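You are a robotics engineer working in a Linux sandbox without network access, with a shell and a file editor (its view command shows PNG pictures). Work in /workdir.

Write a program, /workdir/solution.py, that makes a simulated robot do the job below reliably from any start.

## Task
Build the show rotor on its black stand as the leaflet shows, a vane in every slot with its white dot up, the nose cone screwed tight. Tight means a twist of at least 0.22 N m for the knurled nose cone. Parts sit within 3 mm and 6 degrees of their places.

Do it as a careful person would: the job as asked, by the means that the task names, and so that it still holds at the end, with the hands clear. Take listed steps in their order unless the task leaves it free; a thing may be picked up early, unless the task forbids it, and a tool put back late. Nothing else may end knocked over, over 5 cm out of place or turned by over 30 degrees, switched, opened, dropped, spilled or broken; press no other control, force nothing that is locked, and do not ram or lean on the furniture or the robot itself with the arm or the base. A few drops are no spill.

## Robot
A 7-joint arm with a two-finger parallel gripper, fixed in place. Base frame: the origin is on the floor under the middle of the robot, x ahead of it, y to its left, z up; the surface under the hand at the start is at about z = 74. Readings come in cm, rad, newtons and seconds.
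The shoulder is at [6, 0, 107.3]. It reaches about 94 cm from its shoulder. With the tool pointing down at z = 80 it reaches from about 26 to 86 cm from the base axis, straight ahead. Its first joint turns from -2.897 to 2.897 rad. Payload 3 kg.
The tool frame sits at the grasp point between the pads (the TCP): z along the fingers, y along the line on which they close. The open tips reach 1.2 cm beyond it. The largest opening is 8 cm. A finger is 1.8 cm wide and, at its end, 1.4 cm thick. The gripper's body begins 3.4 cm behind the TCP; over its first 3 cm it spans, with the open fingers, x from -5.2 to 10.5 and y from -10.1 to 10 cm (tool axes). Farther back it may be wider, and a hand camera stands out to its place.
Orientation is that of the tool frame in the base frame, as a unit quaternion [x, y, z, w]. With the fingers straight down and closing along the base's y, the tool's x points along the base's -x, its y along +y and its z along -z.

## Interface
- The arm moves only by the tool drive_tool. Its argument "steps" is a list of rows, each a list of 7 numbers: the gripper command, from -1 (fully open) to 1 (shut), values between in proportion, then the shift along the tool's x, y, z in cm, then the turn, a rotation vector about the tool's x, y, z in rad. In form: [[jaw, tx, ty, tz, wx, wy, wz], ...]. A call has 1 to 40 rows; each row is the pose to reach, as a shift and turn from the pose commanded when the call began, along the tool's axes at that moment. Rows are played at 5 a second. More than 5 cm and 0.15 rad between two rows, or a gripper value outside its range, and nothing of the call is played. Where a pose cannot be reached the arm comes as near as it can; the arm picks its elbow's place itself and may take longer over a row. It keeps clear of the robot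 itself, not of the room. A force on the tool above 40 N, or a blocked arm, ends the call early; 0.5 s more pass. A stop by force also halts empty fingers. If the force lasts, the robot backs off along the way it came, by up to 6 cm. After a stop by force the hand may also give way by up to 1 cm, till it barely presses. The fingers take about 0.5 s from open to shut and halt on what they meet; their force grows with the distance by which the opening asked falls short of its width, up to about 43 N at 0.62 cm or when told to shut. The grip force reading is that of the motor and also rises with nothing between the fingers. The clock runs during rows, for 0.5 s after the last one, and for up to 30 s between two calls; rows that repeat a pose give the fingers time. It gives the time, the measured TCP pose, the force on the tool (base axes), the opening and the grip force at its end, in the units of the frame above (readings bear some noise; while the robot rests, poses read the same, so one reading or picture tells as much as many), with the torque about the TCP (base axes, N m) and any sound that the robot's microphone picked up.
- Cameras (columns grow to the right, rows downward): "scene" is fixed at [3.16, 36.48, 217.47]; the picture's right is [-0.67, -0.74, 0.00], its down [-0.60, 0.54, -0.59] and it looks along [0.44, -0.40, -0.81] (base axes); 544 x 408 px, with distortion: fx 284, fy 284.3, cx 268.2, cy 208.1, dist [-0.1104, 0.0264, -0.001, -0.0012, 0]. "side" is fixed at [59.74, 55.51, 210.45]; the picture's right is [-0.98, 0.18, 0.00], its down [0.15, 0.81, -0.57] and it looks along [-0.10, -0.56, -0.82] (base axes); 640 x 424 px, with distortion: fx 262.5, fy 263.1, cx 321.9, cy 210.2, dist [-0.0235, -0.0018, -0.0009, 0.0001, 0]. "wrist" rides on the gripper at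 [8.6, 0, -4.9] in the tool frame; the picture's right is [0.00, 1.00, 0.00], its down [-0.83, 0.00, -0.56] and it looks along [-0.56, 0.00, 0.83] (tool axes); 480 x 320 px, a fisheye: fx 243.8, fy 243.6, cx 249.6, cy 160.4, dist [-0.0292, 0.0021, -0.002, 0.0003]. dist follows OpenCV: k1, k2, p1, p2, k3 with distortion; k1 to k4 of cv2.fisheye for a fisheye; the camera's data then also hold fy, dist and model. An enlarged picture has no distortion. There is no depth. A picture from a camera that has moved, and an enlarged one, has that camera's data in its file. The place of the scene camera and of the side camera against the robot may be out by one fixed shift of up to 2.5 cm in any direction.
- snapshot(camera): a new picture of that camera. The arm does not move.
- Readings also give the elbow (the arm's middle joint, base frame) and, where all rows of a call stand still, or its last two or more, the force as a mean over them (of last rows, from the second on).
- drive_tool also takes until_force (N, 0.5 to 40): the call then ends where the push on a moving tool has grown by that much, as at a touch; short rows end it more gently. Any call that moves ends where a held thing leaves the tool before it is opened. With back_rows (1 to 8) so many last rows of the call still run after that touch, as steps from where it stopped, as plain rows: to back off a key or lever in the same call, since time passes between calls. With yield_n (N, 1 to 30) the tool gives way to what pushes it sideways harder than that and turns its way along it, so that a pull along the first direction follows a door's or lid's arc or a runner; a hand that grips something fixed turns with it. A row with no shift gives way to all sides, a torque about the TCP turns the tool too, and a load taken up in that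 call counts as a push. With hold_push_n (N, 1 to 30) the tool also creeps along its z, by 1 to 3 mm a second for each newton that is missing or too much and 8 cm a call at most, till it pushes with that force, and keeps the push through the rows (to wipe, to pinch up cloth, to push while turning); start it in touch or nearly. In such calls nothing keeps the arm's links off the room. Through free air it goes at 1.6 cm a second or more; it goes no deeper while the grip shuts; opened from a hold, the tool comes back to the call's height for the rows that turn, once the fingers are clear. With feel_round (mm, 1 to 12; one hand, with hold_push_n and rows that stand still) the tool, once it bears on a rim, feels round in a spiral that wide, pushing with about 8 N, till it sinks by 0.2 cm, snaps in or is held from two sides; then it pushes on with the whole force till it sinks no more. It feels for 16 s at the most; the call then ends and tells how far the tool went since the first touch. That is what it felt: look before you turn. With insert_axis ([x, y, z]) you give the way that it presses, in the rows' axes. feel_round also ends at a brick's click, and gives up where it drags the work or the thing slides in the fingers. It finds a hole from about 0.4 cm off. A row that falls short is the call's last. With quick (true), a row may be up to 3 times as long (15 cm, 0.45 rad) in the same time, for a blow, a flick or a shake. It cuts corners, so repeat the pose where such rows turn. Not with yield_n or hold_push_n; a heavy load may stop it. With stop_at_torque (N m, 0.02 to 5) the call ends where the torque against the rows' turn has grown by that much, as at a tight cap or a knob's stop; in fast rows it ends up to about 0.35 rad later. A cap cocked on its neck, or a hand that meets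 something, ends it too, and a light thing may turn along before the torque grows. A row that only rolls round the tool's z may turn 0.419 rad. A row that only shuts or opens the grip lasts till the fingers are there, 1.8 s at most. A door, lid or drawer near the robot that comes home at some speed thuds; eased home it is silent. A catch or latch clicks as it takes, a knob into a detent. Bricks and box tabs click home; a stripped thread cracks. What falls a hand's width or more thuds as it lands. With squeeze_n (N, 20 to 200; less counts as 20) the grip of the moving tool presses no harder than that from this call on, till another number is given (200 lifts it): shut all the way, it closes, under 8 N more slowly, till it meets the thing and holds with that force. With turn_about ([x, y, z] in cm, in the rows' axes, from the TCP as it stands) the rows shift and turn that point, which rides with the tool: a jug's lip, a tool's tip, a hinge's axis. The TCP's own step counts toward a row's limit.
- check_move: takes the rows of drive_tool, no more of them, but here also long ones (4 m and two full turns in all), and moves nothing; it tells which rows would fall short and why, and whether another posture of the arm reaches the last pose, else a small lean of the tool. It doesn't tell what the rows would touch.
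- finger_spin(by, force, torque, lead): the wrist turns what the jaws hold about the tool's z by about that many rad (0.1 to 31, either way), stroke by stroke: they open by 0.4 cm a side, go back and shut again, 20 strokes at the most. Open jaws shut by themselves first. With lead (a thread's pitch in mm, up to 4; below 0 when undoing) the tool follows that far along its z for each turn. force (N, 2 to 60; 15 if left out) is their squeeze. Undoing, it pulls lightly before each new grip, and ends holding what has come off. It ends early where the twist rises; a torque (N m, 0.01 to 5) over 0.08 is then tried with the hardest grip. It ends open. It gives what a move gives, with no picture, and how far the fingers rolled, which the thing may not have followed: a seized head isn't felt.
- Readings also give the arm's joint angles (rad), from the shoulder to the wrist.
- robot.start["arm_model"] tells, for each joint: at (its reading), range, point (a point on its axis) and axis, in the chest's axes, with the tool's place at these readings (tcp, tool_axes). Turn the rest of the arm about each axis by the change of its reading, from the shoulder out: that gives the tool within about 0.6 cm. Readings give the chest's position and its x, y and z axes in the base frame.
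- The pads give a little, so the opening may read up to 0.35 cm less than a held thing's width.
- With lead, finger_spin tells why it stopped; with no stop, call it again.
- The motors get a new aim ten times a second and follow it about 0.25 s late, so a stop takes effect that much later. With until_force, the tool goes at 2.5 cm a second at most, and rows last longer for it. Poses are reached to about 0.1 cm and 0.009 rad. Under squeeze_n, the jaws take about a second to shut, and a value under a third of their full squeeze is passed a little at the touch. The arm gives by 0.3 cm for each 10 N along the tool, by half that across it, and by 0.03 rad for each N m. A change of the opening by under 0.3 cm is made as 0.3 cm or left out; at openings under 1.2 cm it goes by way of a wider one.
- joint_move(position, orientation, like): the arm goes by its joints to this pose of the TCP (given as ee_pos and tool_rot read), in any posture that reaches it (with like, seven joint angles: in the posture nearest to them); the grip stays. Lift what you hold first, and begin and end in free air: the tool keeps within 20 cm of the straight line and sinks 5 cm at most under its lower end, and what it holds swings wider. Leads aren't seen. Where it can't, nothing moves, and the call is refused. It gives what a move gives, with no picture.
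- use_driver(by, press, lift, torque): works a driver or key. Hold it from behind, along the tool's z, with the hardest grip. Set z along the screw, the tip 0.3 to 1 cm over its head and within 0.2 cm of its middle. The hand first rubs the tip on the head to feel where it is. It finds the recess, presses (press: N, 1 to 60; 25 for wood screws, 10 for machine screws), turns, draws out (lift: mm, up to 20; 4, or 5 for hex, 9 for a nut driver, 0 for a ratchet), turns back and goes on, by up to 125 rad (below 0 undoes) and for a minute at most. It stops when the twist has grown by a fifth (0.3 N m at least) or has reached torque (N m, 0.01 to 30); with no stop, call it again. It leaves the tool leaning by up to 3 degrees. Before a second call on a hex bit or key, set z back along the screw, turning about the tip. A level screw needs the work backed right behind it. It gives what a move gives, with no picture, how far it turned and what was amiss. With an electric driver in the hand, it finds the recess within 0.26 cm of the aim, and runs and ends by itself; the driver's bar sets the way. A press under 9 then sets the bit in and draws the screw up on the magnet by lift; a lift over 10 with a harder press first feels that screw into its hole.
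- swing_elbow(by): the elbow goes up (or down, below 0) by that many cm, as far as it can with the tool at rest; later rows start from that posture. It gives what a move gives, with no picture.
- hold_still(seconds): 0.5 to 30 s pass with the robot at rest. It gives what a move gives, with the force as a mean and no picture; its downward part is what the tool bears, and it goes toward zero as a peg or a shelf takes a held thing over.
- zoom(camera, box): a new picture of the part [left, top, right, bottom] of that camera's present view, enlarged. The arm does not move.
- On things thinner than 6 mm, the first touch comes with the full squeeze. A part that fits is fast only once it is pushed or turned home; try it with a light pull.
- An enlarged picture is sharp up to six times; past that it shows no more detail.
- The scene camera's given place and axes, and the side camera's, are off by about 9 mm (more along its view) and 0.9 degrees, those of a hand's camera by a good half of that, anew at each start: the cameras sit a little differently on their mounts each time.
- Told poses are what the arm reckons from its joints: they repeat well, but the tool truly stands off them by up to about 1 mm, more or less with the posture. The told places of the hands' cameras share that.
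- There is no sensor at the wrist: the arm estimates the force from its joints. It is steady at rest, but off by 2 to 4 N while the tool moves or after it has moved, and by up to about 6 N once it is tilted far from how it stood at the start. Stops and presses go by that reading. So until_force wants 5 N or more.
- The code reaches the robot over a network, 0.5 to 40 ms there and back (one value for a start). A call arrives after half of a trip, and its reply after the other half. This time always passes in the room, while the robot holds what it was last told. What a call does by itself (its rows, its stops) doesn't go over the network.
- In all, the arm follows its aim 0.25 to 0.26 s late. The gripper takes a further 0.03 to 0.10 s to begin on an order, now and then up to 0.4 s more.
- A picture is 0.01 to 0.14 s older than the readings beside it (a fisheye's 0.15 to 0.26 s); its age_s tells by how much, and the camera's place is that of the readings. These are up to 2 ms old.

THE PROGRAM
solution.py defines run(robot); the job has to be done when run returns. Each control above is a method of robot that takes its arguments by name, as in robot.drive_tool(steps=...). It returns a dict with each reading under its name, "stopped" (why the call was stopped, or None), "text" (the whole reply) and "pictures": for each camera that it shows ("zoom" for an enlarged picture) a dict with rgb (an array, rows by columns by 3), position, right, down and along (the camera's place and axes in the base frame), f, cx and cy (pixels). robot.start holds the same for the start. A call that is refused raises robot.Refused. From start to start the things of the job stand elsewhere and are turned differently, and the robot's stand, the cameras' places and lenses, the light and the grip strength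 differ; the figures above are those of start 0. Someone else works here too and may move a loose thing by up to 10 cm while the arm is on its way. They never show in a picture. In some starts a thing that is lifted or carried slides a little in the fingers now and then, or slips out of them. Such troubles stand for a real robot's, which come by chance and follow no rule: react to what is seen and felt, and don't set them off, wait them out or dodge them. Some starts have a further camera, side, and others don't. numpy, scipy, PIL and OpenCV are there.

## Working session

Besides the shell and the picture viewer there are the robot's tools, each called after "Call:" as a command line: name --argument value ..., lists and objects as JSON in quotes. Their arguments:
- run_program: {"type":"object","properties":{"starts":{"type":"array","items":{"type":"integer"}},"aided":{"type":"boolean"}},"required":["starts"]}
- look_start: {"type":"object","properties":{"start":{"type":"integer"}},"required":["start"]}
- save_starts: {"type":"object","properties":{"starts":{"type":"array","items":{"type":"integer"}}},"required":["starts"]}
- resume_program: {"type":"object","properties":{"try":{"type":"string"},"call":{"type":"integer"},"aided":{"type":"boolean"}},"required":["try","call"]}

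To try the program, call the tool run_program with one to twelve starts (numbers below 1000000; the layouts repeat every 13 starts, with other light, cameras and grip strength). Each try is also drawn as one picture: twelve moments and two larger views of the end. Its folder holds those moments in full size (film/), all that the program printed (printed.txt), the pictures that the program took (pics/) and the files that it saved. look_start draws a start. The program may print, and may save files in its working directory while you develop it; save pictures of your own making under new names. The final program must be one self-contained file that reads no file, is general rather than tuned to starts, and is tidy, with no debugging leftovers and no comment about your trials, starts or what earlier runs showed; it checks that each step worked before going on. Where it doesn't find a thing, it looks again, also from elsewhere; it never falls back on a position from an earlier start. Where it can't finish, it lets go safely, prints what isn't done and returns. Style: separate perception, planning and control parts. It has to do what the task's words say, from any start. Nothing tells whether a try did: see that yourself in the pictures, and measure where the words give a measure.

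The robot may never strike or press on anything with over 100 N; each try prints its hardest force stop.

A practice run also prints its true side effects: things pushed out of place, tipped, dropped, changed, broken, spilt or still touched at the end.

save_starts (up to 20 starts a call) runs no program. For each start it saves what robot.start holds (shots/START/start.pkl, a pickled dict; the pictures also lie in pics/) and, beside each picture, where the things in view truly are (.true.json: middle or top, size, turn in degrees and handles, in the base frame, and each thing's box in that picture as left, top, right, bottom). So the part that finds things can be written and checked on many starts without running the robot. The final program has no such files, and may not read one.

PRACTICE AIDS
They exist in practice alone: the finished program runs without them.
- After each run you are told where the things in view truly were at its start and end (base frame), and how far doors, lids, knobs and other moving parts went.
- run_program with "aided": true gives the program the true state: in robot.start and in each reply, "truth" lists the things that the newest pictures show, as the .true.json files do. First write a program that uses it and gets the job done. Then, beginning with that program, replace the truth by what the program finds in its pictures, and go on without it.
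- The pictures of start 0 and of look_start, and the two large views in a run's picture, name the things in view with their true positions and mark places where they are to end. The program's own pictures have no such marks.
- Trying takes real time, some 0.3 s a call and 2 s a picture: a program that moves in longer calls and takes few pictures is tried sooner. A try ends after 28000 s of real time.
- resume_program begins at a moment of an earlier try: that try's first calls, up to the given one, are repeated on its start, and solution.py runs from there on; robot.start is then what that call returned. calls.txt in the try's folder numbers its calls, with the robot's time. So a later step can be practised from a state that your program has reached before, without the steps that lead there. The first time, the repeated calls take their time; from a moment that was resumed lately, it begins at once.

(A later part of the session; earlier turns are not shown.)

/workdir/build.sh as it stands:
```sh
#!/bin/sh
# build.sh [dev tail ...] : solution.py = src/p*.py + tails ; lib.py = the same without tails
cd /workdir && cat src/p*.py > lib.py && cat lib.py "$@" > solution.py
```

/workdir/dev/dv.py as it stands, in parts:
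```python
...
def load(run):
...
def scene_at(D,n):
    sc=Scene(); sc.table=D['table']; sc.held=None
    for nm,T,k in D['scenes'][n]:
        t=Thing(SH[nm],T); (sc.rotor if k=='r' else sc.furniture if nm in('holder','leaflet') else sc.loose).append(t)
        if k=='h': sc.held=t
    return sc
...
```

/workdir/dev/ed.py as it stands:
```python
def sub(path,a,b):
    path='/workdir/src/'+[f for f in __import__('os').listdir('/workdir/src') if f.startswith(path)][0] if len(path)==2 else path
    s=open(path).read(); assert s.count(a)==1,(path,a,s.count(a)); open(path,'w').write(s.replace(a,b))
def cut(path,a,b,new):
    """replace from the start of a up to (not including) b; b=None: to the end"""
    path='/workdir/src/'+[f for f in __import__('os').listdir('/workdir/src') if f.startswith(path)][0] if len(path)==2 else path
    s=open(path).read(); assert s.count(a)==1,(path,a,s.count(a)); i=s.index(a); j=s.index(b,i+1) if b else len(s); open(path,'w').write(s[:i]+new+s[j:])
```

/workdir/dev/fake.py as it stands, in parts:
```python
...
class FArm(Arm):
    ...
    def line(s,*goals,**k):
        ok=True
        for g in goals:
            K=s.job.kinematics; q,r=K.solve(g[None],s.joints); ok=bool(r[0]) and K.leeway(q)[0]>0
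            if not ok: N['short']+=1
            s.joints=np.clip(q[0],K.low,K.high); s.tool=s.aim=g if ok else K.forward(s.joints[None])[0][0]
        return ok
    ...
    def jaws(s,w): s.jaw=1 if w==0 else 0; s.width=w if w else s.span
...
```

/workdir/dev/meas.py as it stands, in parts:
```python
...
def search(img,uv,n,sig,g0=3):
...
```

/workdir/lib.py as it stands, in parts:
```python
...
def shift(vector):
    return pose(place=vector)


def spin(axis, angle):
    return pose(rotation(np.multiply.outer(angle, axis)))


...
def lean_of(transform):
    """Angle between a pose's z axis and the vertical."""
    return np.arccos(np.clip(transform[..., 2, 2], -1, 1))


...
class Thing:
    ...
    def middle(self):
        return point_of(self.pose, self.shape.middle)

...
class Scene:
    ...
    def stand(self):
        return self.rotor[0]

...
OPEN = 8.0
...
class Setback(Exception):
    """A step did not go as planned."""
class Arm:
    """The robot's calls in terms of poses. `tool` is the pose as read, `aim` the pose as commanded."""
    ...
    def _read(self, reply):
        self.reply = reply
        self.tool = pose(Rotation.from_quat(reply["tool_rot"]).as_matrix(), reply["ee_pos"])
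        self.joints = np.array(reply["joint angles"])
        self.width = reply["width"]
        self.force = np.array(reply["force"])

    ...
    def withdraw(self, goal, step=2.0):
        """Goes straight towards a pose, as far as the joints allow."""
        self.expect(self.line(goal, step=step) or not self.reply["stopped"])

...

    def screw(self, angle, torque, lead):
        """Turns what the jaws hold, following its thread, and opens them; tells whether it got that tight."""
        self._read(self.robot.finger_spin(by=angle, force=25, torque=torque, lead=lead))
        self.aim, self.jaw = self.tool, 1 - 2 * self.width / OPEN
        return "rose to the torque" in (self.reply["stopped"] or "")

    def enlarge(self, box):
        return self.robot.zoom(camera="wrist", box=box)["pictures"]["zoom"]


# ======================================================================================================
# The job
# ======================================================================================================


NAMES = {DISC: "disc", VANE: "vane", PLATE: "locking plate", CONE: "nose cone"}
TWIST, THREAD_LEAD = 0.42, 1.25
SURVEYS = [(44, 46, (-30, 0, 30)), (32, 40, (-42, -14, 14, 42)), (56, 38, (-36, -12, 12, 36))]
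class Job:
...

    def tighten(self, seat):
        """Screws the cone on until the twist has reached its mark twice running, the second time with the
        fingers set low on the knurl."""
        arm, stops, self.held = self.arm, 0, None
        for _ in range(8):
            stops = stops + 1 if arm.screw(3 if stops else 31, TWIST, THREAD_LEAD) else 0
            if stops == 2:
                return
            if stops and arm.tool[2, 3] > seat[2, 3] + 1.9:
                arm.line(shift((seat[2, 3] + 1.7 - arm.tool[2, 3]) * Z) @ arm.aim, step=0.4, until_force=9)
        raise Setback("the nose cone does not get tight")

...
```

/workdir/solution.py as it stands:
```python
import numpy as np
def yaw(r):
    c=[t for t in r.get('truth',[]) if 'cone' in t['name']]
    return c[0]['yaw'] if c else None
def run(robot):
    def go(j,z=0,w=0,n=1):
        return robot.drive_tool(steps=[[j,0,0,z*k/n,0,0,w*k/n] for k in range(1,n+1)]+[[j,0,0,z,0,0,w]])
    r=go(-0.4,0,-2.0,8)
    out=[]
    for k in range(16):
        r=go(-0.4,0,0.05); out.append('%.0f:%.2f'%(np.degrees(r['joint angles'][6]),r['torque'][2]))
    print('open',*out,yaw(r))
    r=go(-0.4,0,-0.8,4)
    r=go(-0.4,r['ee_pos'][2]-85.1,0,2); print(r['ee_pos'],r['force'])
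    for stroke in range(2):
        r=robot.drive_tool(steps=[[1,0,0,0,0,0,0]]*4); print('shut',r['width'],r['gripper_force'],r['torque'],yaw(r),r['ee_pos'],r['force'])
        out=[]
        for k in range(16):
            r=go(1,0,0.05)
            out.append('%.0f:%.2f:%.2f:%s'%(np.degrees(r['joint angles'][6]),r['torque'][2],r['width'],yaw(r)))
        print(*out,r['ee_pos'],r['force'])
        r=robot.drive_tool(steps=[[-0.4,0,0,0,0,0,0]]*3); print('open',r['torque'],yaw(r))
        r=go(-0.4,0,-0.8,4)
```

Call:
resume_program --try "015_start22" --call 334 --aided true

```text
start 22: the program ran to its end; ended at 672 s after 57 calls; force stops 0; side effects: none; picture: runs/017_start22/film.png
truly, at the start (base frame, cm): slotted rotor disc middle [52.0, 22.0, 76.1], turned 12.0 degrees; locking plate middle [62.3, -40.2, 75.0], turned 69.0 degrees; rotor vane middle [82.7, 21.5, 75.2], turned -77.0 degrees; rotor vane middle [63.3, 30.2, 75.2], turned -32.0 degrees; rotor vane middle [68.7, 7.4, 75.2], turned -11.0 degrees; rotor vane middle [61.6, 21.8, 75.2], turned -112.0 degrees; rotor vane middle [57.6, 7.2, 75.2], turned 42.0 degrees; rotor vane middle [60.9, -15.2, 75.2], turned -135.0 degrees; rotor vane middle [57.7, -26.4, 75.2], turned 72.0 degrees; rotor vane middle [44.2, -26.0, 75.2], turned -107.0 degrees; rotor vane middle [69.2, -13.9, 75.4], turned 135.0 degrees; rotor vane middle [73.0, -34.5, 75.2], turned -166.0 degrees; knurled nose cone middle [71.4, -1.6, 76.1], turned -68.0 degrees
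truly, at the end (base frame, cm): slotted rotor disc middle [62.5, 1.0, 81.1], turned -89.0 degrees; locking plate middle [62.6, 1.0, 82.8], turned 98.0 degrees; rotor vane middle [58.6, 6.2, 80.5], turned 126.0 degrees; rotor vane middle [56.3, 2.9, 80.5], turned 163.0 degrees; rotor vane middle [66.3, 6.3, 80.5], turned 54.0 degrees; rotor vane middle [68.7, 3.0, 80.5], turned 18.0 degrees; rotor vane middle [68.8, -1.0, 80.5], turned -17.0 degrees; rotor vane middle [66.5, -4.3, 80.5], turned -53.0 degrees; rotor vane middle [62.5, 7.5, 80.5], turned 90.0 degrees; rotor vane middle [56.3, -1.2, 80.5], turned -161.0 degrees; rotor vane middle [62.6, -5.6, 80.5], turned -89.0 degrees; rotor vane middle [58.7, -4.4, 80.5], turned -125.0 degrees; knurled nose cone middle [62.5, 1.0, 85.9], turned 142.0 degrees; vane holder middle [72.4, 21.0, 74.7], turned -90.0 degrees; vane holder middle [74.1, -17.9, 74.7], turned -100.0 degrees; show rotor leaflet middle [93.9, -8.3, 87.3], turned -94.0 degrees
open 17:0.07 20:0.02 22:0.13 25:0.02 27:0.13 30:0.05 32:0.08 35:0.10 38:0.17 40:0.15 43:-0.03 45:0.10 48:0.12 50:0.09 53:0.12 55:0.13 159.0
[62.45, 0.92, 85.12] [-0.6, -1.1, -0.5]
shut 3.89 29.3 [-0.01, -0.1, 0.13] 159.0 [62.46, 0.96, 85.13] [-1.1, -0.6, 0.0]
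17:0.29:3.89:156.0 19:0.20:3.89:153.0 21:0.36:3.89:151.0 24:0.38:3.89:148.0 27:0.51:3.89:146.0 29:0.46:3.92:144.0 32:0.59:3.92:143.0 34:0.46:3.96:143.0 37:0.30:3.96:142.0 40:0.32:3.96:142.0 42:0.25:3.96:142.0 46:0.25:3.96:142.0 48:0.15:3.94:142.0 51:0.15:3.92:142.0 52:0.28:3.87:142.0 54:0.28:3.87:142.0 [62.48, 0.98, 85.13] [-1.6, 0.3, 0.5]
open [-0.12, -0.17, 0.13] 142.0
shut 3.96 29.6 [0.13, -0.14, -0.11] 142.0 [62.46, 0.95, 85.12] [-0.7, -1.2, -0.3]
17:0.28:3.96:142.0 19:-0.01:3.96:142.0 22:0.24:3.92:142.0 24:0.03:3.89:142.0 27:0.37:3.87:142.0 29:0.43:3.89:142.0 32:0.33:3.92:142.0 34:0.45:3.94:142.0 37:0.41:3.96:142.0 40:0.31:3.96:142.0 43:0.20:3.96:142.0 45:0.24:3.96:142.0 48:0.11:3.94:142.0 50:-0.01:3.92:142.0 53:0.09:3.89:142.0 55:0.45:3.87:142.0 [62.51, 0.95, 85.11] [-1.3, -2.1, -0.1]
open [0.22, -0.21, 0.01] 142.0
```

```bash
cd /workdir && cat dev/lg.sh; for s in 14 15 16 17 18 19 20 21 22 23 24 25; do echo "== $s $(grep -h ' cal ' runs/015_start$s/dev.txt | tail -1)"; grep -h '!!' runs/015_start$s/dev.txt | cut -c1-150 | uniq -f2 | head -14; done
```

```text
#!/bin/sh
# lg.sh RUN FROM TO : dev log between two robot times
awk -v a=$2 -v b=$3 '{t=substr($1,2)+0; if(t>=a && t<=b) print}' /workdir/runs/$1/dev.txt | sed 's/the commanded pose.*//; s/(the readings.*//; s/  */ /g' | grep -v '] survey' | cut -c1-${4:-150}
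== 14 [31] cal 50.65 44.91 74.03 -0.0 -0.1 134.6
[92] !! #15 the arm did not arrive (stopped in row 5: the held thing left the tool) <pick withdraw expect> 0.80>0.83(6)
[451] !! #106 the locking plate has turned in the fingers <persist mount lower carry> 0.34>0.83(2)
[777] !! #124 the nose cone does not get tight <build persist mount tighten> 
[794] !! #129 the nose cone is not where it was <pick approach inspect> 
[811] !! #134 the nose cone is not where it was <pick approach inspect> 
[823] !! #140 no part can be taken <persist mount fetch choose> 
[840] !! #146 no part can be taken <persist mount fetch choose> 
[855] !! #152 no part can be taken <persist mount fetch choose> 
[869] !! #158 no part can be taken <persist mount fetch choose> 
[893] !! #163 the nose cone is not where it was <pick approach inspect> 
[905] !! #167 no part can be taken <persist mount fetch choose> 
[920] !! #173 no part can be taken <persist mount fetch choose> 
[920] !! #173 the same step failed again and again <run run build persist> 
== 15 [26] cal 57.59 16.03 74.03 -0.1 0.0 89.8
== 16 [29] cal 57.58 15.89 73.98 -0.1 0.1 89.8
[117] !! #21 the fingers met something <mount fetch pick> 
[208] !! #42 the vane has turned in the fingers <persist mount lower carry> 0.22>0.69(8)
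[859] !! #116 the nose cone does not get tight <build persist mount tighten> 
[871] !! #120 no part can be taken <persist mount fetch choose> 
[890] !! #125 the nose cone is not where it was <pick approach inspect> 
[912] !! #132 the nose cone is not where it was <pick approach inspect> 
[924] !! #138 no part can be taken <persist mount fetch choose> 
[940] !! #144 no part can be taken <persist mount fetch choose> 
[955] !! #150 no part can be taken <persist mount fetch choose> 
[966] !! #154 no part can be taken <persist mount fetch choose> 
[978] !! #158 no part can be taken <persist mount fetch choose> 
[992] !! #164 no part can be taken <persist mount fetch choose> 
[992] !! #164 the same step failed again and again <run run build persist> 
== 17 [26] cal 57.46 21.15 73.95 0.0 -0.1 90.1
[452] !! #91 the arm did not arrive (the held thing left the tool) <carry travel swing expect> 0.63
[469] !! #96 no part can be taken <persist mount fetch choose> 
[492] !! #101 no part can be taken <persist mount fetch choose> 
[514] !! #108 no part can be taken <persist mount fetch choose> 
[540] !! #115 no part can be taken <persist mount fetch choose> 
[562] !! #122 no part can be taken <persist mount fetch choose> 
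[583] !! #129 no part can be taken <persist mount fetch choose> 
[603] !! #134 no part can be taken <persist mount fetch choose> 
[622] !! #139 no part can be taken <persist mount fetch choose> 
[642] !! #146 no part can be taken <persist mount fetch choose> 
[642] !! #146 the same step failed again and again <run run build persist> 
== 18 [27] cal 57.44 16.06 73.97 -0.1 -0.1 90.0
[94] !! #16 the arm did not arrive (stopped in row 5: the held thing left the tool) <pick withdraw expect> 0.73>0.74(6)
[128] !! #22 the arm did not arrive (the held thing left the tool) <carry travel swing expect> 0.72
[309] !! #63 the arm did not arrive (the held thing left the tool) <carry travel swing expect> 0.69
[406] !! #76 the arm did not arrive (stopped in row 5: the held thing left the tool) <pick withdraw expect> 0.70
[527] !! #100 the arm did not arrive (the held thing left the tool) <carry travel swing expect> 0.70
== 19 [23] cal 57.55 15.94 74.01 0.1 0.0 89.7
[444] !! #100 the nose cone is not where it was <pick approach inspect> 
[813] !! #112 the nose cone does not get tight <build persist mount tighten> 
[830] !! #117 the nose cone is not where it was <pick approach inspect> 
[841] !! #123 no part can be taken <persist mount fetch choose> 
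[857] !! #129 no part can be taken <persist mount fetch choose> 
[880] !! #136 the nose cone is not where it was <pick approach inspect> 
[900] !! #143 the nose cone is not where it was <pick approach inspect> 
[909] !! #147 no part can be taken <persist mount fetch choose> 
[927] !! #152 the nose cone is not where it was <pick approach inspect> 
[948] !! #159 the nose cone is not where it was <pick approach inspect> 
[948] !! #159 the same step failed again and again <run run build persist> 
== 20 [27] cal 62.56 -19.00 73.91 -0.1 -0.1 90.0
[229] !! #56 the vane does not go on <build persist mount lower> 0.76
[272] !! #65 the fingers hold no vane <pick check_grip> 0.81
[329] !! #84 the vane does not go on <build persist mount lower> 0.76
[696] !! #166 the arm did not arrive (the held thing left the tool) <carry travel swing expect> 0.75
== 21 [25] cal 67.54 5.83 74.07 0.3 0.0 89.6
== 22 [27] cal 62.53 0.95 73.99 -0.0 -0.1 89.9
[900] !! #107 the nose cone does not get tight <build persist mount tighten> 
[910] !! #111 no part can be taken <persist mount fetch choose> 
[920] !! #115 no part can be taken <persist mount fetch choose> 
[937] !! #121 no part can be taken <persist mount fetch choose> 
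[963] !! #128 the nose cone is not where it was <pick approach inspect> 
[974] !! #134 no part can be taken <persist mount fetch choose> 
[989] !! #140 no part can be taken <persist mount fetch choose> 
[1002] !! #144 no part can be taken <persist mount fetch choose> 
[1014] !! #148 no part can be taken <persist mount fetch choose> 
[1040] !! #155 the nose cone is not where it was <pick approach inspect> 
[1040] !! #155 the same step failed again and again <run run build persist> 
== 23 [70] cal 50.65 44.76 73.98 -0.0 0.2 134.6
[30] !! #11 the stand's pose is unclear <persist get_bearings calibrate> 
[155] !! #30 the arm did not arrive (stopped in row 5: the held thing left the tool) <pick withdraw expect> 0.73>0.75(6)
[488] !! #103 the arm did not arrive (the held thing left the tool) <carry travel swing expect> 0.71
[516] !! #109 the vane is not where it was <pick approach inspect> 
[542] !! #115 the vane is not where it was <pick approach inspect> 
[592] !! #125 the vane is not in the fingers as it should be <pick check_grip> 0.24>0.39(24)
[595] !! #126 the vane is not in the fingers as it should be <take_stock free_hand check_grip> 0.24>0.39(22)
[602] !! #127 the vane is not in the fingers as it should be <set_down check_grip> 0.12>0.33(23)
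[794] !! #161 the arm did not arrive (stopped in row 4: the held thing left the tool) <pick withdraw expect> 0.76
[828] !! #168 the arm did not arrive (the held thing left the tool) <set_down travel swing expect> 0.74
[913] !! #187 the arm did not arrive (stopped in row 5: the held thing left the tool) <pick withdraw expect> 0.77
[967] !! #199 the arm did not arrive (stopped in row 4: the held thing left the tool) <pick withdraw expect> 0.62>0.64(18)
== 24 [28] cal 57.47 15.93 74.01 0.0 0.1 89.9
[94] !! #21 the vane has turned in the fingers <persist mount lower carry> 0.69>0.69(2)
== 25 [27] cal 62.53 25.93 74.01 -0.1 -0.0 89.8
[145] !! #23 the arm did not arrive (stopped in row 5: the held thing left the tool) <pick withdraw expect> 0.78
[355] !! #66 the arm did not arrive (the held thing left the tool) <carry travel swing expect> 0.72
[390] !! #73 the vane is not in the fingers as it should be <pick check_grip> 0.09>0.38(24)
[393] !! #74 the vane is not in the fingers as it should be <take_stock free_hand check_grip> 0.08>0.42(22)
[406] !! #76 the vane is not in the fingers as it should be <set_down check_grip> 0.44>0.44(22)
[436] !! #82 the vane is not where it was <pick approach inspect> 
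[533] !! #104 the arm did not arrive (the held thing left the tool) <carry travel swing expect> 0.69
```

```bash
cd /workdir && cat dev/fake.py dev/dv.py dev/pv.py; cat src/p3_vision.py
```

```text
"""fake.py DROP_P SEED layouts... : the job's planning on a kinematic stand-in"""
from dv import *
import collections
P=float(sys.argv[1]); seed=int(sys.argv[2])
class FArm(Arm):
    def __init__(s,job,start):
        s.job=job; s.jaw=-1; s.width=8; s.joints=np.array(start['joint angles']); s.tool=s.aim=job.kinematics.forward(s.joints[None])[0][0]; s.reply={'stopped':None}
        s.robot=type('R',(),{'Refused':KeyError})
    def line(s,*goals,**k):
        ok=True
        for g in goals:
            K=s.job.kinematics; q,r=K.solve(g[None],s.joints); ok=bool(r[0]) and K.leeway(q)[0]>0
            if not ok: N['short']+=1
            s.joints=np.clip(q[0],K.low,K.high); s.tool=s.aim=g if ok else K.forward(s.joints[None])[0][0]
        return ok
    def swing(s,g,j):
        K=s.job.kinematics; T=K.forward(np.linspace(s.joints,j,20))[0][:,:3,3]
        if T[:,2].min()<min(T[0,2],T[-1,2])-4 or np.linalg.norm(np.cross(T-T[0],unit(T[-1]-T[0])),axis=1).max()>18: N['refused']+=1; raise KeyError('far')
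        N['swing']+=1; s.joints=j; s.tool=s.aim=g; return True
    def jaws(s,w): s.jaw=1 if w==0 else 0; s.width=w if w else s.span
    def screw(s,*a): s.jaw=0; return True
class F(Job):
    def __init__(s,D,n):
        s.kinematics=kin(D); s.arm=FArm(s,D['start']); s.lens=D['lens']; s.scene=scene_at(D,n); s.held=s.grip=None; s.failed_grasps=[]
        s.scene.find_parts([load_[i] for i in range(2,6)],ORDER); s.arm.span=1
    def get_bearings(s): pass
    def inspect(s,t): N['inspect']+=1
    def approach(s,t,seats):
        p=Job.approach(s,t,seats); s.arm.span=pinch(p.tool,t,False)[1]; N['pick']+=1; return p
    def check_grip(s,guesses=None,radius=None):
        t=s.held; t.pose=s.arm.tool@s.grip
        if guesses and t.shape is VANE and rng.random()<P:
            for _ in range(200):
                T=resting(VANE,upright(t.middle+np.r_[rng.normal(size=2)*5,0],rng.uniform(0,7))@spin(X,np.radians(rng.choice([0,90,-90,90,-90,180])))@shift(-VANE.middle),s.scene.table)
                if cKDTree(np.vstack([o.cloud for o in s.scene.besides(t)])).query(moved(T,VANE.cloud))[0].min()>0.15: t.pose=T; break
            s.held=None; s.arm.width=0; N['drop']+=1; raise Setback('drop')
    def let_go(s):
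        t=s.held; Job.let_go(s)
        if t.pose[2,3]<s.scene.table+4 and t.shape is VANE:
            c=[resting(VANE,upright(t.middle,heading(t.pose[:3,0]))@spin(X,r)@shift(-VANE.middle),s.scene.table) for r in np.radians([0,90,-90,180])]
            t.pose=min(c,key=lambda T:apart(T,t.pose)[1])
    def line_up(s,seat): g=shift(CLEAR[s.held.shape]*Z)@seat@inverse(s.grip); s.arm.reach(g); return g,seat
    def seated(s,shape,seats,others): return Thing(shape,seats[0]) if not s.stock else None
    stock=False
    def take_stock(s,a): s.stock=True; Job.take_stock(s,a); s.stock=False
    def survey(s,views=(),first=0): s.picture=lambda b:b; s.look_round(*SURVEYS[first%3])
import io,contextlib
for L_ in map(int,sys.argv[3:]):
    run=f'014_start{L_}' if L_ else '011'; D,load_=load(run); n=int(open(f'/workdir/runs/{run}{"" if L_ else "_start0"}/dev.txt').read().split('survey #')[1].split()[0])+1 if L_ else 12
    N=collections.Counter(); rng=np.random.default_rng(seed*100+L_); job=F(D,n); t0=time.time(); o=io.StringIO()
    try:
        with contextlib.redirect_stdout(o): job.build()
        res='ok'
    except Setback as e: res=f'FAILED {len(job.missing)}'; pickle.dump([(NAMES[t.shape],t.pose,t in job.scene.rotor) for t in job.scene.things],open(f'/tmp/fake{seed}_{L_}.pkl','wb'))
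    print(L_,res,dict(N),dict(collections.Counter(l[9:50] for l in o.getvalue().split('\n') if l and 'drop' not in l)),'%.0fs'%(time.time()-t0),flush=True)
import sys,os,time,pickle; os.environ['OMP_NUM_THREADS']='1'; os.environ['OPENBLAS_NUM_THREADS']='1'
sys.path.insert(0,'/workdir')
from lib import *
import lib
np.set_printoptions(precision=3,suppress=True,linewidth=170)
def overlay(view,items,size=640,slack=0.02,others=()):
    o=cv2.resize(view.rgb[...,::-1],None,fx=2,fy=2,interpolation=cv2.INTER_CUBIC)
    for shape,T in items:
        s=Sighting(shape,T,view,slack,others)
        for (u,v),w in zip(s.pixels,s.weights): cv2.circle(o,(int((u*2+.5)*8),int((v*2+.5)*8)),9,(0,255,0) if w>0.5 else (0,0,255),-1,cv2.LINE_AA,3)
    return cv2.resize(o,(size,size),interpolation=cv2.INTER_AREA)
def sheet(ims,cols=3,name='/workdir/v.png'):
    ims=list(ims); ims+=[np.zeros_like(ims[0])]*(-len(ims)%cols)
    cv2.imwrite(name,np.vstack([np.hstack(ims[i:i+cols]) for i in range(0,len(ims),cols)]))
def show(T): return np.r_[T[:3,3],np.degrees(Rotation.from_matrix(T[:3,:3]).as_euler('xyz'))]
def wrist(): return pickle.load(open('/workdir/shots/0/start.pkl','rb'))['pictures']['wrist']
SH=dict(stand=STAND,disc=DISC,vane=VANE,plate=PLATE,cone=CONE,holder=HOLDER,leaflet=LEAFLET); NAMES={v:k for k,v in SH.items()}
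def load(run):
    import glob
    D=pickle.load(open(sorted(glob.glob(f'/workdir/runs/{run}*/log.pkl'),key=len)[0],'rb')); lens=Lens(wrist()); lens.mount=D['mount']; lens.cast=D['cast']
    D['lens']=lens
    class L:
        def __getitem__(s,i):
            l=D['log'][i]; pic=dict(l['pic']); pic['rgb']=pic['rgb'] if pic['rgb'].ndim==3 else cv2.imdecode(pic['rgb'],1); v=View(pic,lens,l['place'],l['width']); v.tag=l['tag']; v.no=i; return v
        def tagged(s,*t): return [s[i] for i,l in enumerate(D['log']) if l['tag'] in t]
        def __len__(s): return len(D['log'])
    return D,L()
def scene_at(D,n):
    sc=Scene(); sc.table=D['table']; sc.held=None
    for nm,T,k in D['scenes'][n]:
        t=Thing(SH[nm],T); (sc.rotor if k=='r' else sc.furniture if nm in('holder','leaflet') else sc.loose).append(t)
        if k=='h': sc.held=t
    return sc
def kin(D): return Kinematics(D['start'])
"""pv.py RUN:no... : pictures with the best fits drawn (suffix r: raw)"""
from dv import *
ims=[]; args=[]; run=None
for a in sys.argv[1:]:
    if 'start' in a: run=a; D,L=load(run)
    else: args.append((run,D,L,a))
for run,D,L,n in args:
    raw=n.endswith('r'); n=int(n.rstrip('r')); v=L[n]; best={}
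    for f in D.get('fits',[]):
        if f[1]==[v.no%len(L)] and f[4]>best.get(f[0],(0,))[0]: best[f[0]]=(f[4],f[3])
    o=overlay(v,[] if raw else [(SH[k],b[1]) for k,b in best.items()],size=480 if len(args)<=6 else 380)
    cv2.putText(o,f'{run.split("start")[1]}#{v.no} '+' '.join(f'{k} {b[0]:.2f}' for k,b in best.items()),(5,18),0,.55,(0,255,255),2); ims.append(o)
sheet(ims,min(len(ims),3 if len(args)<=6 else 4))
# ======================================================================================================
# Perception: pictures of the hand camera, and fitting shapes to them
# ======================================================================================================

LENS_AXES = np.array([(0, 1, 0), (-0.8267, 0, -0.5627), (-0.5627, 0, 0.8267)]).T


class Lens:
    """The hand camera: its fisheye, and its pose on the tool, which the calibration corrects."""

    def __init__(self, picture):
        self.mount = pose(LENS_AXES, (8.6, 0, -4.87))
        self.focal, self.bend = picture["f"], picture["dist"][0]
        self.centre = np.array([picture["cx"], picture["cy"]])
        self.size = np.array(picture["rgb"].shape[1::-1])
        self.cast = np.ones(3, np.float32)

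    def balance(self, views):
        """Takes the colour cast from pictures that mostly show the grey table."""
        grey = np.median(np.concatenate([view.rgb[::4, ::4] for view in views]), axis=(0, 1))
        self.cast = (grey / grey.mean()).astype(np.float32)

    def pixel(self, tool, target):
        x, y, z = point_of(inverse(tool @ self.mount), target)
        angle = np.arctan2(np.hypot(x, y), z)
        return self.centre + self.focal * angle * (1 + self.bend * angle ** 2) * unit((x, y))

    def covers(self, tool, target):
        """Whether a point is well inside the fisheye picture, and not down where the hand fills it."""
        return np.all(np.abs(self.pixel(tool, target) / self.size - (0.5, 0.4)) < (0.42, 0.32))

    def box(self, tool, target, radius):
        """The part of the fisheye picture that shows a ball in the room."""
        distance = np.linalg.norm(target - point_of(tool, self.mount[:3, 3]))
        half = np.clip(self.focal * np.arctan(radius / distance), 34, 125)
        middle = np.clip(self.pixel(tool, target), half, self.size - half)
        return np.r_[middle - half, middle + half].astype(int).tolist()


class View:
    """An enlarged picture, with the hand as it stood."""

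    def __init__(self, picture, lens, place, width):
        axes = Rotation.from_matrix(np.column_stack([picture[k] for k in ("right", "down", "along")]) @ LENS_AXES.T)
        self.tool, self.lens, self.width = pose(axes.as_matrix(), place), lens, width
        self.rgb, self.focal = picture["rgb"], picture["f"]
        self.centre = np.array([picture["cx"], picture["cy"]])
        self.size = np.array(self.rgb.shape[1::-1])
        self._blurred, self._trends = {}, {}
        grain = np.median(np.linalg.norm(np.diff(self.blurred(1), axis=1), axis=2))
        self.faint = max(2.0, 2.5 * grain)

    @property
    def camera(self):
        return self.tool @ self.lens.mount

    @property
    def eye(self):
        return self.camera[:3, 3]

    def blurred(self, steps):
        if steps not in self._blurred:
            self._blurred[steps] = cv2.GaussianBlur(self.rgb.astype(np.float32), (0, 0), 0.7 * steps)
        return self._blurred[steps]

    def trend(self, blur):
        """The doubled normals of the picture's edges, smeared over `blur` pixels."""
        blur = int(np.clip(blur, 1, 20))
        if blur not in self._trends:
            dy, dx = np.gradient(self.blurred(1 + blur // 4), axis=(0, 1))
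            self._trends[blur] = cv2.GaussianBlur(doubled_normals(dx, dy, 2 * self.faint), (0, 0), blur)
        return self._trends[blur]

    def project(self, points):
        camera = self.camera
        seen = (points - camera[:3, 3]) @ camera[:3, :3]
        return self.centre + self.focal * seen[..., :2] / np.maximum(seen[..., 2:], 0.1)

    def project_many(self, poses, points):
        """The pixels of a shape's points at each of many poses."""
        rows = (inverse(self.camera) @ poses)[:, :3].transpose(1, 0, 2).reshape(-1, 4).astype(np.float32)
        x, y, z = (rows @ np.vstack([points.T, np.ones(len(points))]).astype(np.float32)).reshape(3, len(poses), -1)
        scale = self.focal / np.maximum(z, 0.1)
        return np.stack([x * scale + float(self.centre[0]), y * scale + float(self.centre[1])], axis=2)

    def pixel_size(self, point):
        return max((point - self.eye) @ self.camera[:3, 2], 1.0) / self.focal

    @cached_property
    def hand_depth(self):
        """For every fourth pixel, how far ahead of the camera the fingers or the gripper's body are."""
        pixels = np.stack(np.meshgrid(*(np.arange(2, size, 4) for size in self.size)), axis=2)
        rays = np.dstack([(pixels - self.centre) / self.focal, np.ones(pixels.shape[:2])]) @ self.lens.mount[:3, :3].T
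        depth = np.full(pixels.shape[:2], np.inf)
        for box in hand_boxes(self.width)[:2 * len(FINGER_BOXES) + 1]:
            steps = (box - self.lens.mount[:3, 3])[:, None, None] / (rays + 1e-9)
            enter, leave = steps.min(axis=0).max(axis=2), steps.max(axis=0).min(axis=2)
            depth = np.where((0 < enter) & (enter < leave), np.minimum(depth, enter), depth)
        return ndimage.minimum_filter(depth, 3)

    def shows(self, points):
        """Which points are in the picture and not behind the hand."""
        pixels, depth = self.project(points), (points - self.eye) @ self.camera[:3, 2]
        cells = (np.clip(pixels, 0, self.size - 4) / 4).astype(int)
        inside = np.all((pixels > 3) & (pixels < self.size - 4), axis=-1)
        return inside & (depth > 0.5) & (depth < self.hand_depth[cells[..., 1], cells[..., 0]])

    def nearest_edges(self, pixels, normals, spread_px):
        """How far along each normal the most likely edge lies, and how much it counts (0 to 1)."""
        stride = max(1, int(spread_px / 3))
        reach = int(2.5 * spread_px / stride) + 3
        offsets = np.arange(-reach, reach + 1.0) * stride
        lines = pixels[:, None] + offsets[:, None] * normals[:, None]
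        beside = normals[:, None, ::-1] * [1.5 * stride, -1.5 * stride]
        profile = sum(sample(self.blurred(stride), lines + k * beside) for k in (-1, 0, 1)) / 3
        slope = np.linalg.norm(profile[:, 2:] - profile[:, :-2], axis=2) / 2
        left, peak, right, offsets = slope[:, :-2], slope[:, 1:-1], slope[:, 2:], offsets[2:-2]
        between_pixels = 0.5 * stride * (left - right) / np.minimum(left - 2 * peak + right, -1e-6)
        offsets = offsets + np.clip(between_pixels, -stride, stride)
        weight = ((peak >= left) & (peak > right)) * peak ** 2 / (peak ** 2 + self.faint ** 2)
        weight = weight * np.exp(-0.5 * (offsets / spread_px) ** 2)
        best = np.arange(len(pixels)), weight.argmax(axis=1)
        return offsets[best], weight[best]


def sample(image, pixels):
    pixels = pixels.astype(np.float32)
    return cv2.remap(image, pixels[..., 0], pixels[..., 1], cv2.INTER_LINEAR, borderMode=cv2.BORDER_REPLICATE)


def doubled_normals(dx, dy, faint):
    """Colour gradients as vectors of twice their angle, 1 long at edges much stronger than `faint`."""
    doubled = np.stack([np.sum(dx * dx - dy * dy, axis=2), np.sum(2 * dx * dy, axis=2)], axis=2)
    return doubled / (np.sum(dx * dx + dy * dy, axis=2, keepdims=True) + faint ** 2)


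def unscreened(view, points, others):
    """Which points the view shows, with neither the hand nor one of the other things before them."""
    shown = view.shows(points)
    for other in others:
        back = inverse(other.pose)
        shown[shown] = ~other.shape.hides(moved(back, points[shown]), point_of(back, view.eye))
    return shown


def seen_edges(shape, supposed, view, gap, others):
    """Points (in the shape's frame) on the edges that the view shows, and their normals in the picture."""
    points, directions = shape.outline(point_of(inverse(supposed), view.eye), gap)
    shown = unscreened(view, moved(supposed, points), others)
    points, ahead = points[shown], (points + 0.01 * directions)[shown]
    along = view.project(moved(supposed, ahead)) - view.project(moved(supposed, points))
    return points, unit(along)[:, ::-1] * [1, -1]


class Sighting:
    """The edges of a shape at a supposed pose, paired with the edges of one picture."""

    def __init__(self, shape, supposed, view, slack, others):
        pixel = view.pixel_size(point_of(supposed, shape.middle))
        spread_px = float(np.clip(slack / pixel, 1.2, 30))
        self.view = view
        self.points, self.normals = seen_edges(shape, supposed, view, pixel * max(4, spread_px), others)
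        self.pixels = view.project(moved(supposed, self.points))
        self.offsets = self.weights = np.zeros(0)
        if len(self.points):
            self.offsets, self.weights = view.nearest_edges(self.pixels, self.normals, spread_px)
        self.scale = np.sqrt(self.weights) / (2 * spread_px)

    def misses(self, supposed):
        moves = self.view.project(moved(supposed, self.points)) - self.pixels
        return self.scale * (np.sum(moves * self.normals, axis=1) - self.offsets)


WELL_SUPPORTED = 0.68
COARSE, FINE = (0.25, 0.2, 0.15, 0.12), (0.1, 0.07, 0.05, 0.035, 0.025, 0.015, 0.015)


def adjust(shape, views, place, freedom, slacks, others=()):
    """Finds the parameters x, about `freedom` large, for which the poses `place(x)`, one a view, suit the
    pictures best. Also tells the support: the share of the shape's edges that the pictures bear out."""
    freedom = np.asarray(freedom, float)
    x = np.zeros(len(freedom))
    for slack in slacks:
        sightings = [Sighting(shape, at, view, slack, others) for at, view in zip(place(x * freedom), views)]

        def misses(y):
            return np.concatenate([y] + [s.misses(at) for s, at in zip(sightings, place(y * freedom))])

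        now = misses(x)
        jacobian = np.column_stack([misses(x + 1e-3 * e) - now for e in np.eye(len(x))]) / 1e-3
        x = x - np.linalg.solve(jacobian.T @ jacobian, jacobian.T @ now)
    weights = np.concatenate([s.weights for s in sightings])
    return x * freedom, weights.sum() / (len(weights) + 10)


def fit(shape, views, guess, freedom, slacks, others=()):
    """The pose near `guess` that suits the pictures, and its support. `freedom` is how far it may shift and
    turn, about its middle, along the base axes."""
    centred, back = guess @ shift(shape.middle), shift(-shape.middle)
    x, support = adjust(shape, views, lambda x: [nudged(centred, x) @ back] * len(views), freedom, slacks, others)
    return nudged(centred, x) @ back, support


def refit(shape, views, found, support, freedom, others=()):
    """Shakes a poorly supported fit out of a local best."""
    shakes = np.random.default_rng(0).normal(size=(12, 6)) * np.minimum(freedom, [0.25] * 3 + [0.1] * 3)
    for shake in shakes:
        if support > WELL_SUPPORTED:
            break
        guess = nudged(found @ shift(shape.middle), shake) @ shift(-shape.middle)
        found, support = best_of([(found, support), fit(shape, views, guess, freedom, COARSE[2:] + FINE, others)])
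    return found, support


def best_of(results):
    """The best supported of some (thing, support) pairs."""
    return max(results, key=lambda result: result[1])


def scan(shape, views, guess, reach, turn=0.0, others=(), axes=np.eye(3), count=1):
    """The best few poses within `reach` along the first two axes, and `turn` about the third, from the guess."""
    step = reach / 6
    along, turns = np.linspace(-reach, reach, 13), int(turn * shape.radius / step / 1.5)
    x, y, yaw = spread(along, along, np.arange(-turns, turns + 1) * turn / max(turns, 1))
    twists = np.hstack([np.column_stack([x, y]) @ axes[:2], np.outer(yaw, axes[2])])
    poses = nudged(guess @ shift(shape.middle), twists) @ shift(-shape.middle)
    score = -1e-3 * np.sum(twists ** 2, axis=1)
    for view in views:
        points, normals = seen_edges(shape, guess, view, shape.radius / 9, others)
        if len(points):
            trend = view.trend(0.6 * step / view.pixel_size(point_of(guess, shape.middle)))
            doubled = level(2 * heading(normals))[:, :2].astype(np.float32).ravel()
            score += sample(trend, view.project_many(poses, points)).reshape(len(poses), -1) @ doubled
    peaks = np.flatnonzero(score == ndimage.maximum_filter(score.reshape(13, 13, -1), 3).ravel())
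    return poses[peaks[np.argsort(-score[peaks])[:count]]]


def calibrate(lens, views, stand):
    """Corrects the camera's pose on the tool from views of the stand; gives the stand's pose and support."""
    freedom = np.array([0.5] * 3 + [0.02] * 3 + [1, 1, 0.3, 0.003, 0.003, 0.1])

    def apparent(x):
        return cameras @ inverse(cameras @ from_twist(x[:6])) @ nudged(stand, x[6:])

    def misses(x):
        gaps = difference(apparent(x) @ shift(3 * Z), singly @ shift(3 * Z))
        return np.r_[x / freedom, (gaps / [0.05, 0.05, 0.05, 0.005, 0.005, 1]).ravel()]

    cameras = np.array([view.camera for view in views])
    singly = np.array([fit(STAND, [view], *scan(STAND, [view], stand, 2), [1, 1, 1, 0.03, 0.03, 1e-3], COARSE + FINE)[0]
                       for view in views])
    x = least_squares(misses, np.zeros(12), loss="soft_l1").x
    for slacks in (FINE, FINE[2:], None):
        lens.mount, stand = lens.mount @ from_twist(x[:6]), nudged(stand, x[6:])
        cameras = np.array([view.camera for view in views])
        if slacks:
            stand = turned_right(stand, views) if slacks is FINE else stand
            x, support = adjust(STAND, views, apparent, freedom, slacks)
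    return stand, support


def turned_right(stand, views):
    """The stand's pose, turned about its axis to where the flats and the screws are seen."""
    def support(turned):
        return sum(Sighting(STAND_MARKS, turned, view, 0.06, [Thing(STAND, turned)]).weights.mean() for view in views)

    for turns in (np.arange(0, 180, 3.0), np.arange(-2, 3.0)):
        stand = max(stand @ spin(Z, np.radians(turns)), key=support)
    return stand
```

```bash
cd /workdir && PYTHONPATH=dev python3 - <<'EOF'
from ed import *
cut('p6','    def screw(self','    def enlarge','''    def screw(self, angle, torque, lead):
        """Turns what the jaws hold, following its thread, and opens them. Tells how far they rolled, and whether
        the twist stopped them."""
        self._read(self.robot.finger_spin(by=angle, force=25, torque=torque, lead=lead))
        self.aim, self.jaw = self.tool, 1 - 2 * self.width / OPEN
        return self.reply["fingers rolled"], bool(self.reply["stopped"])

    def twists(self, step, count):
        """Rolls the tool clockwise step by step, and yields the torque read against it after each step."""
        for _ in range(count):
            self.line(self.aim @ spin(Z, step))
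            yield -self.tool[:3, 2] @ self.reply["torque"]

''')
cut('p7','    def tighten(self','    def seated','''    def twist_home(self):
        """One slow stroke with the hardest grip; tells whether the twist, less what the open hand reads, got
        to its mark."""
        arm, opening, twists = self.arm, self.arm.width, []
        start = arm.aim @ spin(Z, -np.clip(arm.joints[6] + 1.2 - self.kinematics.high[6], 0, 1.2))
        arm.withdraw(start)
        idle = np.mean(list(arm.twists(0.1, 9)))
        arm.withdraw(start)
        arm.jaws(0)
        for twist in arm.twists(0.05, 18):
            twists.append(twist - idle)
            tight = sum(twists[-4:]) / 4 > TIGHT
            if tight:
                break
        arm.jaws(opening)
        return tight

    def tighten(self, seat):
        """Runs the cone down its thread, with the fingers kept low on the knurl, until it is measured to be tight."""
        arm, to_go, self.held = self.arm, THREAD_ANGLE, None
        for _ in range(8):
            rolled, stopped = arm.screw(np.clip(to_go, 2, 16), 1.2 * TIGHT, THREAD_LEAD)
            to_go = max(0, to_go - rolled)
            height = seat[2, 3] + KNURL_GRIP + 0.1 * THREAD_LEAD * to_go / (2 * np.pi)
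            arm.line(shift((height - arm.tool[2, 3]) * Z) @ arm.aim, step=0.4, until_force=9)
            if (stopped or not to_go) and self.twist_home():
                return
        raise Setback("the nose cone does not get tight")

''')
sub('p7','TWIST, THREAD_LEAD = 0.42, 1.25','''TIGHT = 0.26                            # N m, with a margin for the noise of the reading
THREAD_LEAD, THREAD_ANGLE = 1.25, 34.0  # mm a turn; rad from the first touch to the seat
KNURL_GRIP = 1.4                        # height of the tool's point over the cone's bottom''')
EOF
cat > dev/x_tight.py <<'EOF'

def yaw(r):
    c=[t for t in r.get('truth',[]) if 'cone' in t['name']]
    return (c[0]['yaw'],c[0]['centre'][2]) if c else None
def run(robot):
    import pickle
    job=Job.__new__(Job); job.arm=Arm(robot); job.arm.jaw=1; job.kinematics=type('K',(),{'high':np.array([0,0,0,0,0,0,2.11])})
    sc=Arm.screw; tw=Arm.twists
    def screw(s,*a):
        r=sc(s,*a); print('screw',a,r,s.reply['stopped'],s.tool[2,3],yaw(s.reply),s.reply.get('sound')); return r
    def twists(s,*a):
        o=[]
        try:
            for t in tw(s,*a): o.append('%.2f:%s'%(t,yaw(s.reply)[0]) if s.jaw==1 else '%.2f'%t); yield t
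        finally: print(' tw',*o,s.tool[2,3],s.joints[6],s.width)
    Arm.screw=screw; Arm.twists=twists
    job.tighten(shift((0,0,83.75)))
    print(yaw(job.arm.reply), job.arm.reply['text'])
EOF
./build.sh dev/x_tight.py; sed -n 360,368p runs/015_start14/calls.txt; grep -n finger_spin runs/015_start{16,19,21}/calls.txt | awk -F: '!s[$1]++'
```

```text
360 522.9 s drive_tool
361 522.9 s zoom
362 524.8 s drive_tool
363 524.8 s zoom
364 591.2 s finger_spin
365 655.5 s finger_spin
366 729.0 s finger_spin
367 769.1 s finger_spin
368 771.1 s finger_spin
runs/015_start16/calls.txt:371:371 617.0 s finger_spin
runs/015_start19/calls.txt:341:341 565.0 s finger_spin
runs/015_start21/calls.txt:352:352 538.3 s finger_spin
```

Call:
resume_program --try "015_start22" --call 331 --aided true

```text
start 22: the program ran to its end; ended at 649 s after 23 calls; force stops 0; side effects: none; picture: runs/018_start22/film.png
truly, at the start (base frame, cm): slotted rotor disc middle [52.0, 22.0, 76.1], turned 12.0 degrees; locking plate middle [62.3, -40.2, 75.0], turned 69.0 degrees; rotor vane middle [82.7, 21.5, 75.2], turned -77.0 degrees; rotor vane middle [63.3, 30.2, 75.2], turned -32.0 degrees; rotor vane middle [68.7, 7.4, 75.2], turned -11.0 degrees; rotor vane middle [61.6, 21.8, 75.2], turned -112.0 degrees; rotor vane middle [57.6, 7.2, 75.2], turned 42.0 degrees; rotor vane middle [60.9, -15.2, 75.2], turned -135.0 degrees; rotor vane middle [57.7, -26.4, 75.2], turned 72.0 degrees; rotor vane middle [44.2, -26.0, 75.2], turned -107.0 degrees; rotor vane middle [69.2, -13.9, 75.4], turned 135.0 degrees; rotor vane middle [73.0, -34.5, 75.2], turned -166.0 degrees; knurled nose cone middle [71.4, -1.6, 76.1], turned -68.0 degrees
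truly, at the end (base frame, cm): slotted rotor disc middle [62.5, 1.0, 81.1], turned -89.0 degrees; locking plate middle [62.5, 1.0, 82.8], turned 98.0 degrees; rotor vane middle [58.6, 6.2, 80.5], turned 127.0 degrees; rotor vane middle [56.3, 2.9, 80.5], turned 163.0 degrees; rotor vane middle [66.3, 6.3, 80.5], turned 55.0 degrees; rotor vane middle [68.7, 3.1, 80.5], turned 19.0 degrees; rotor vane middle [68.8, -1.0, 80.5], turned -17.0 degrees; rotor vane middle [66.4, -4.3, 80.5], turned -53.0 degrees; rotor vane middle [62.4, 7.5, 80.5], turned 91.0 degrees; rotor vane middle [56.3, -1.2, 80.5], turned -161.0 degrees; rotor vane middle [62.6, -5.6, 80.5], turned -89.0 degrees; rotor vane middle [58.7, -4.4, 80.5], turned -125.0 degrees; knurled nose cone middle [62.5, 1.0, 85.9], turned 143.0 degrees; vane holder middle [72.4, 21.0, 74.7], turned -90.0 degrees; vane holder middle [74.1, -17.9, 74.7], turned -100.0 degrees; show rotor leaflet middle [93.9, -8.3, 87.3], turned -94.0 degrees
screw (np.float64(16.0), 0.312, 1.25) (16.005, False) None 85.68 (93.0, 86.2) None
screw (np.float64(16.0), 0.312, 1.25) (16.005, False) None 85.17 (-100.0, 85.9) None
screw (np.float64(2.0), 0.312, 1.25) (2.007, False) None 85.16 (153.0, 85.9) None
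 tw 0.12 0.14 0.08 0.01 0.03 0.17 0.06 -0.01 0.10 85.13 1.765 5.98
 tw 0.19:151.0 0.28:148.0 0.45:145.0 0.52:143.0 85.13 1.122 3.92
(143.0, 85.9) t: 648.7
ee_pos: [62.49, 0.99, 85.13]
tool_rot: [0.59, 0.808, -0.003, 0.004]
force: [-1.0, -1.9, -0.6]
mean force: [-1.02, -1.79, -0.52]
torque: [0.27, -0.31, 0.06]
width: 6.01
gripper_force: 0.1
joint angles: [0.346, 0.412, -0.319, 2.166, 0.211, 0.59, 1.138]
elbow: [25.6, 4.29, 133.09]
joints allow a turn about the tool's z of: [1.396, -5.585]
chest position: [0.01, -0.02, 107.29]
chest axes: [[1.0, 0.0, 0.0], [0.0, 1.0, 0.0], [0.0, 0.0, 1.0]]
```

```bash
cd /workdir
cat > dev/t30.py <<'EOF'
from dv import *
import re
for s in (14,17,18,20,23,25):
    run=f'015_start{s}'; D,L=load(run); lines=open(f'/workdir/runs/{run}/dev.txt').read().split('\n')
    for i,l in enumerate(lines):
        if '!!' in l and 'left the tool' in l:
            n=int(re.search(r'#(\d+)',l).group(1)); sc=scene_at(D,n); 
            ins=[x for x in lines[:i] if 'inspect vane True' in x or ' grip ' in x][-3:]
            m=next((int(re.search(r'#(\d+)',x).group(1)) for x in lines[i:] if 'survey #' in x))
            sc2=scene_at(D,m+1); st=sc.stand.middle[:2]
            old=[t.middle[:2] for t in sc.loose if t.shape is VANE and t is not sc.held]
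            new=[t for t in sc2.loose if t.shape is VANE and (not old or np.linalg.norm(np.array(old)-t.middle[:2],axis=1).min()>1.5)]
            p=D['log'][n]['place']
            print(s,l[:6],'lift' if 'withdraw' in l else 'carry','n',len(sc.rotor)-2,'hand',(p[:2]-st).round(),'r %.0f'%np.linalg.norm(p[:2]-st),'->',[((t.middle[:2]-st).round(),'r %.0f lean %.0f'%(np.linalg.norm(t.middle[:2]-st),np.degrees(lean_of(t.pose)))) for t in new])
EOF
cd dev && python3 t30.py; cd ..; dev/lg.sh 015_start17 440 470
```

```text
14 [92] ! lift n -1 hand [-26.   5.] r 27 -> []
17 [452]  carry n 9 hand [-14. -17.] r 21 -> [(array([-9., -4.]), 'r 10 lean 90')]
18 [94] ! lift n -1 hand [-22.   7.] r 23 -> []
18 [128]  carry n -1 hand [-22.   7.] r 23 -> []
18 [309]  carry n 4 hand [ 17. -19.] r 25 -> [(array([ 14., -24.]), 'r 28 lean 90')]
18 [406]  lift n 4 hand [-17.  20.] r 26 -> [(array([-11.,  15.]), 'r 19 lean 90')]
18 [527]  carry n 6 hand [ 0. 34.] r 34 -> [(array([ 4., 18.]), 'r 18 lean 0')]
20 [696]  carry n 10 hand [  1. -40.] r 40 -> []
23 [155]  lift n -1 hand [-15.   3.] r 15 -> []
23 [488]  carry n 6 hand [ 23. -19.] r 30 -> [(array([20., -2.]), 'r 20 lean 90')]
23 [794]  lift n 9 hand [-20.  -0.] r 20 -> []
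23 [828]  carry n 9 hand [-21.  -0.] r 21 -> [(array([-30.,   1.]), 'r 30 lean 90')]
23 [913]  lift n 10 hand [ -1. -16.] r 16 -> []
23 [967]  lift n 11 hand [ 16. -16.] r 22 -> []
25 [145]  lift n -1 hand [9. 3.] r 10 -> []
25 [355]  carry n 4 hand [ -6. -20.] r 21 -> [(array([ -9., -18.]), 'r 20 lean 90')]
25 [533]  carry n 6 hand [-24.  -6.] r 24 -> [(array([-9., -7.]), 'r 12 lean 0')]
[446] #91 grip 2.89 -0.04 1.57 -5.3 -9.9 179.7 w 0.42 sup 0.63 z 7.19
[452] swing the held thing left the tool; 
[452] !! #91 the arm did not arrive (the held thing left the tool) <carry travel swing expect> 0.63
[460] #92 MOUNTED 11 NO sup 0.13>0.19(13)
[469] no grasp vane 51.60 15.52 74.93 -90.0 0.0 132.0
[469] !! #96 no part can be taken <persist mount fetch choose> 
```

```bash
cd /workdir && python3 dev/pv.py 015_start17 92r 93r 94r 95r 96r 97r; ls runs/015_start17 runs/015_start17/film
```

```text
runs/015_start17:
calls.txt
dev.txt
film
film.png
log.pkl
pics
printed.txt
solution.py

runs/015_start17/film:
00_0s.png
01_26s.png
02_76s.png
03_101s.png
04_132s.png
05_165s.png
06_223s.png
07_279s.png
08_346s.png
09_434s.png
10_549s.png
11_653s.png
```

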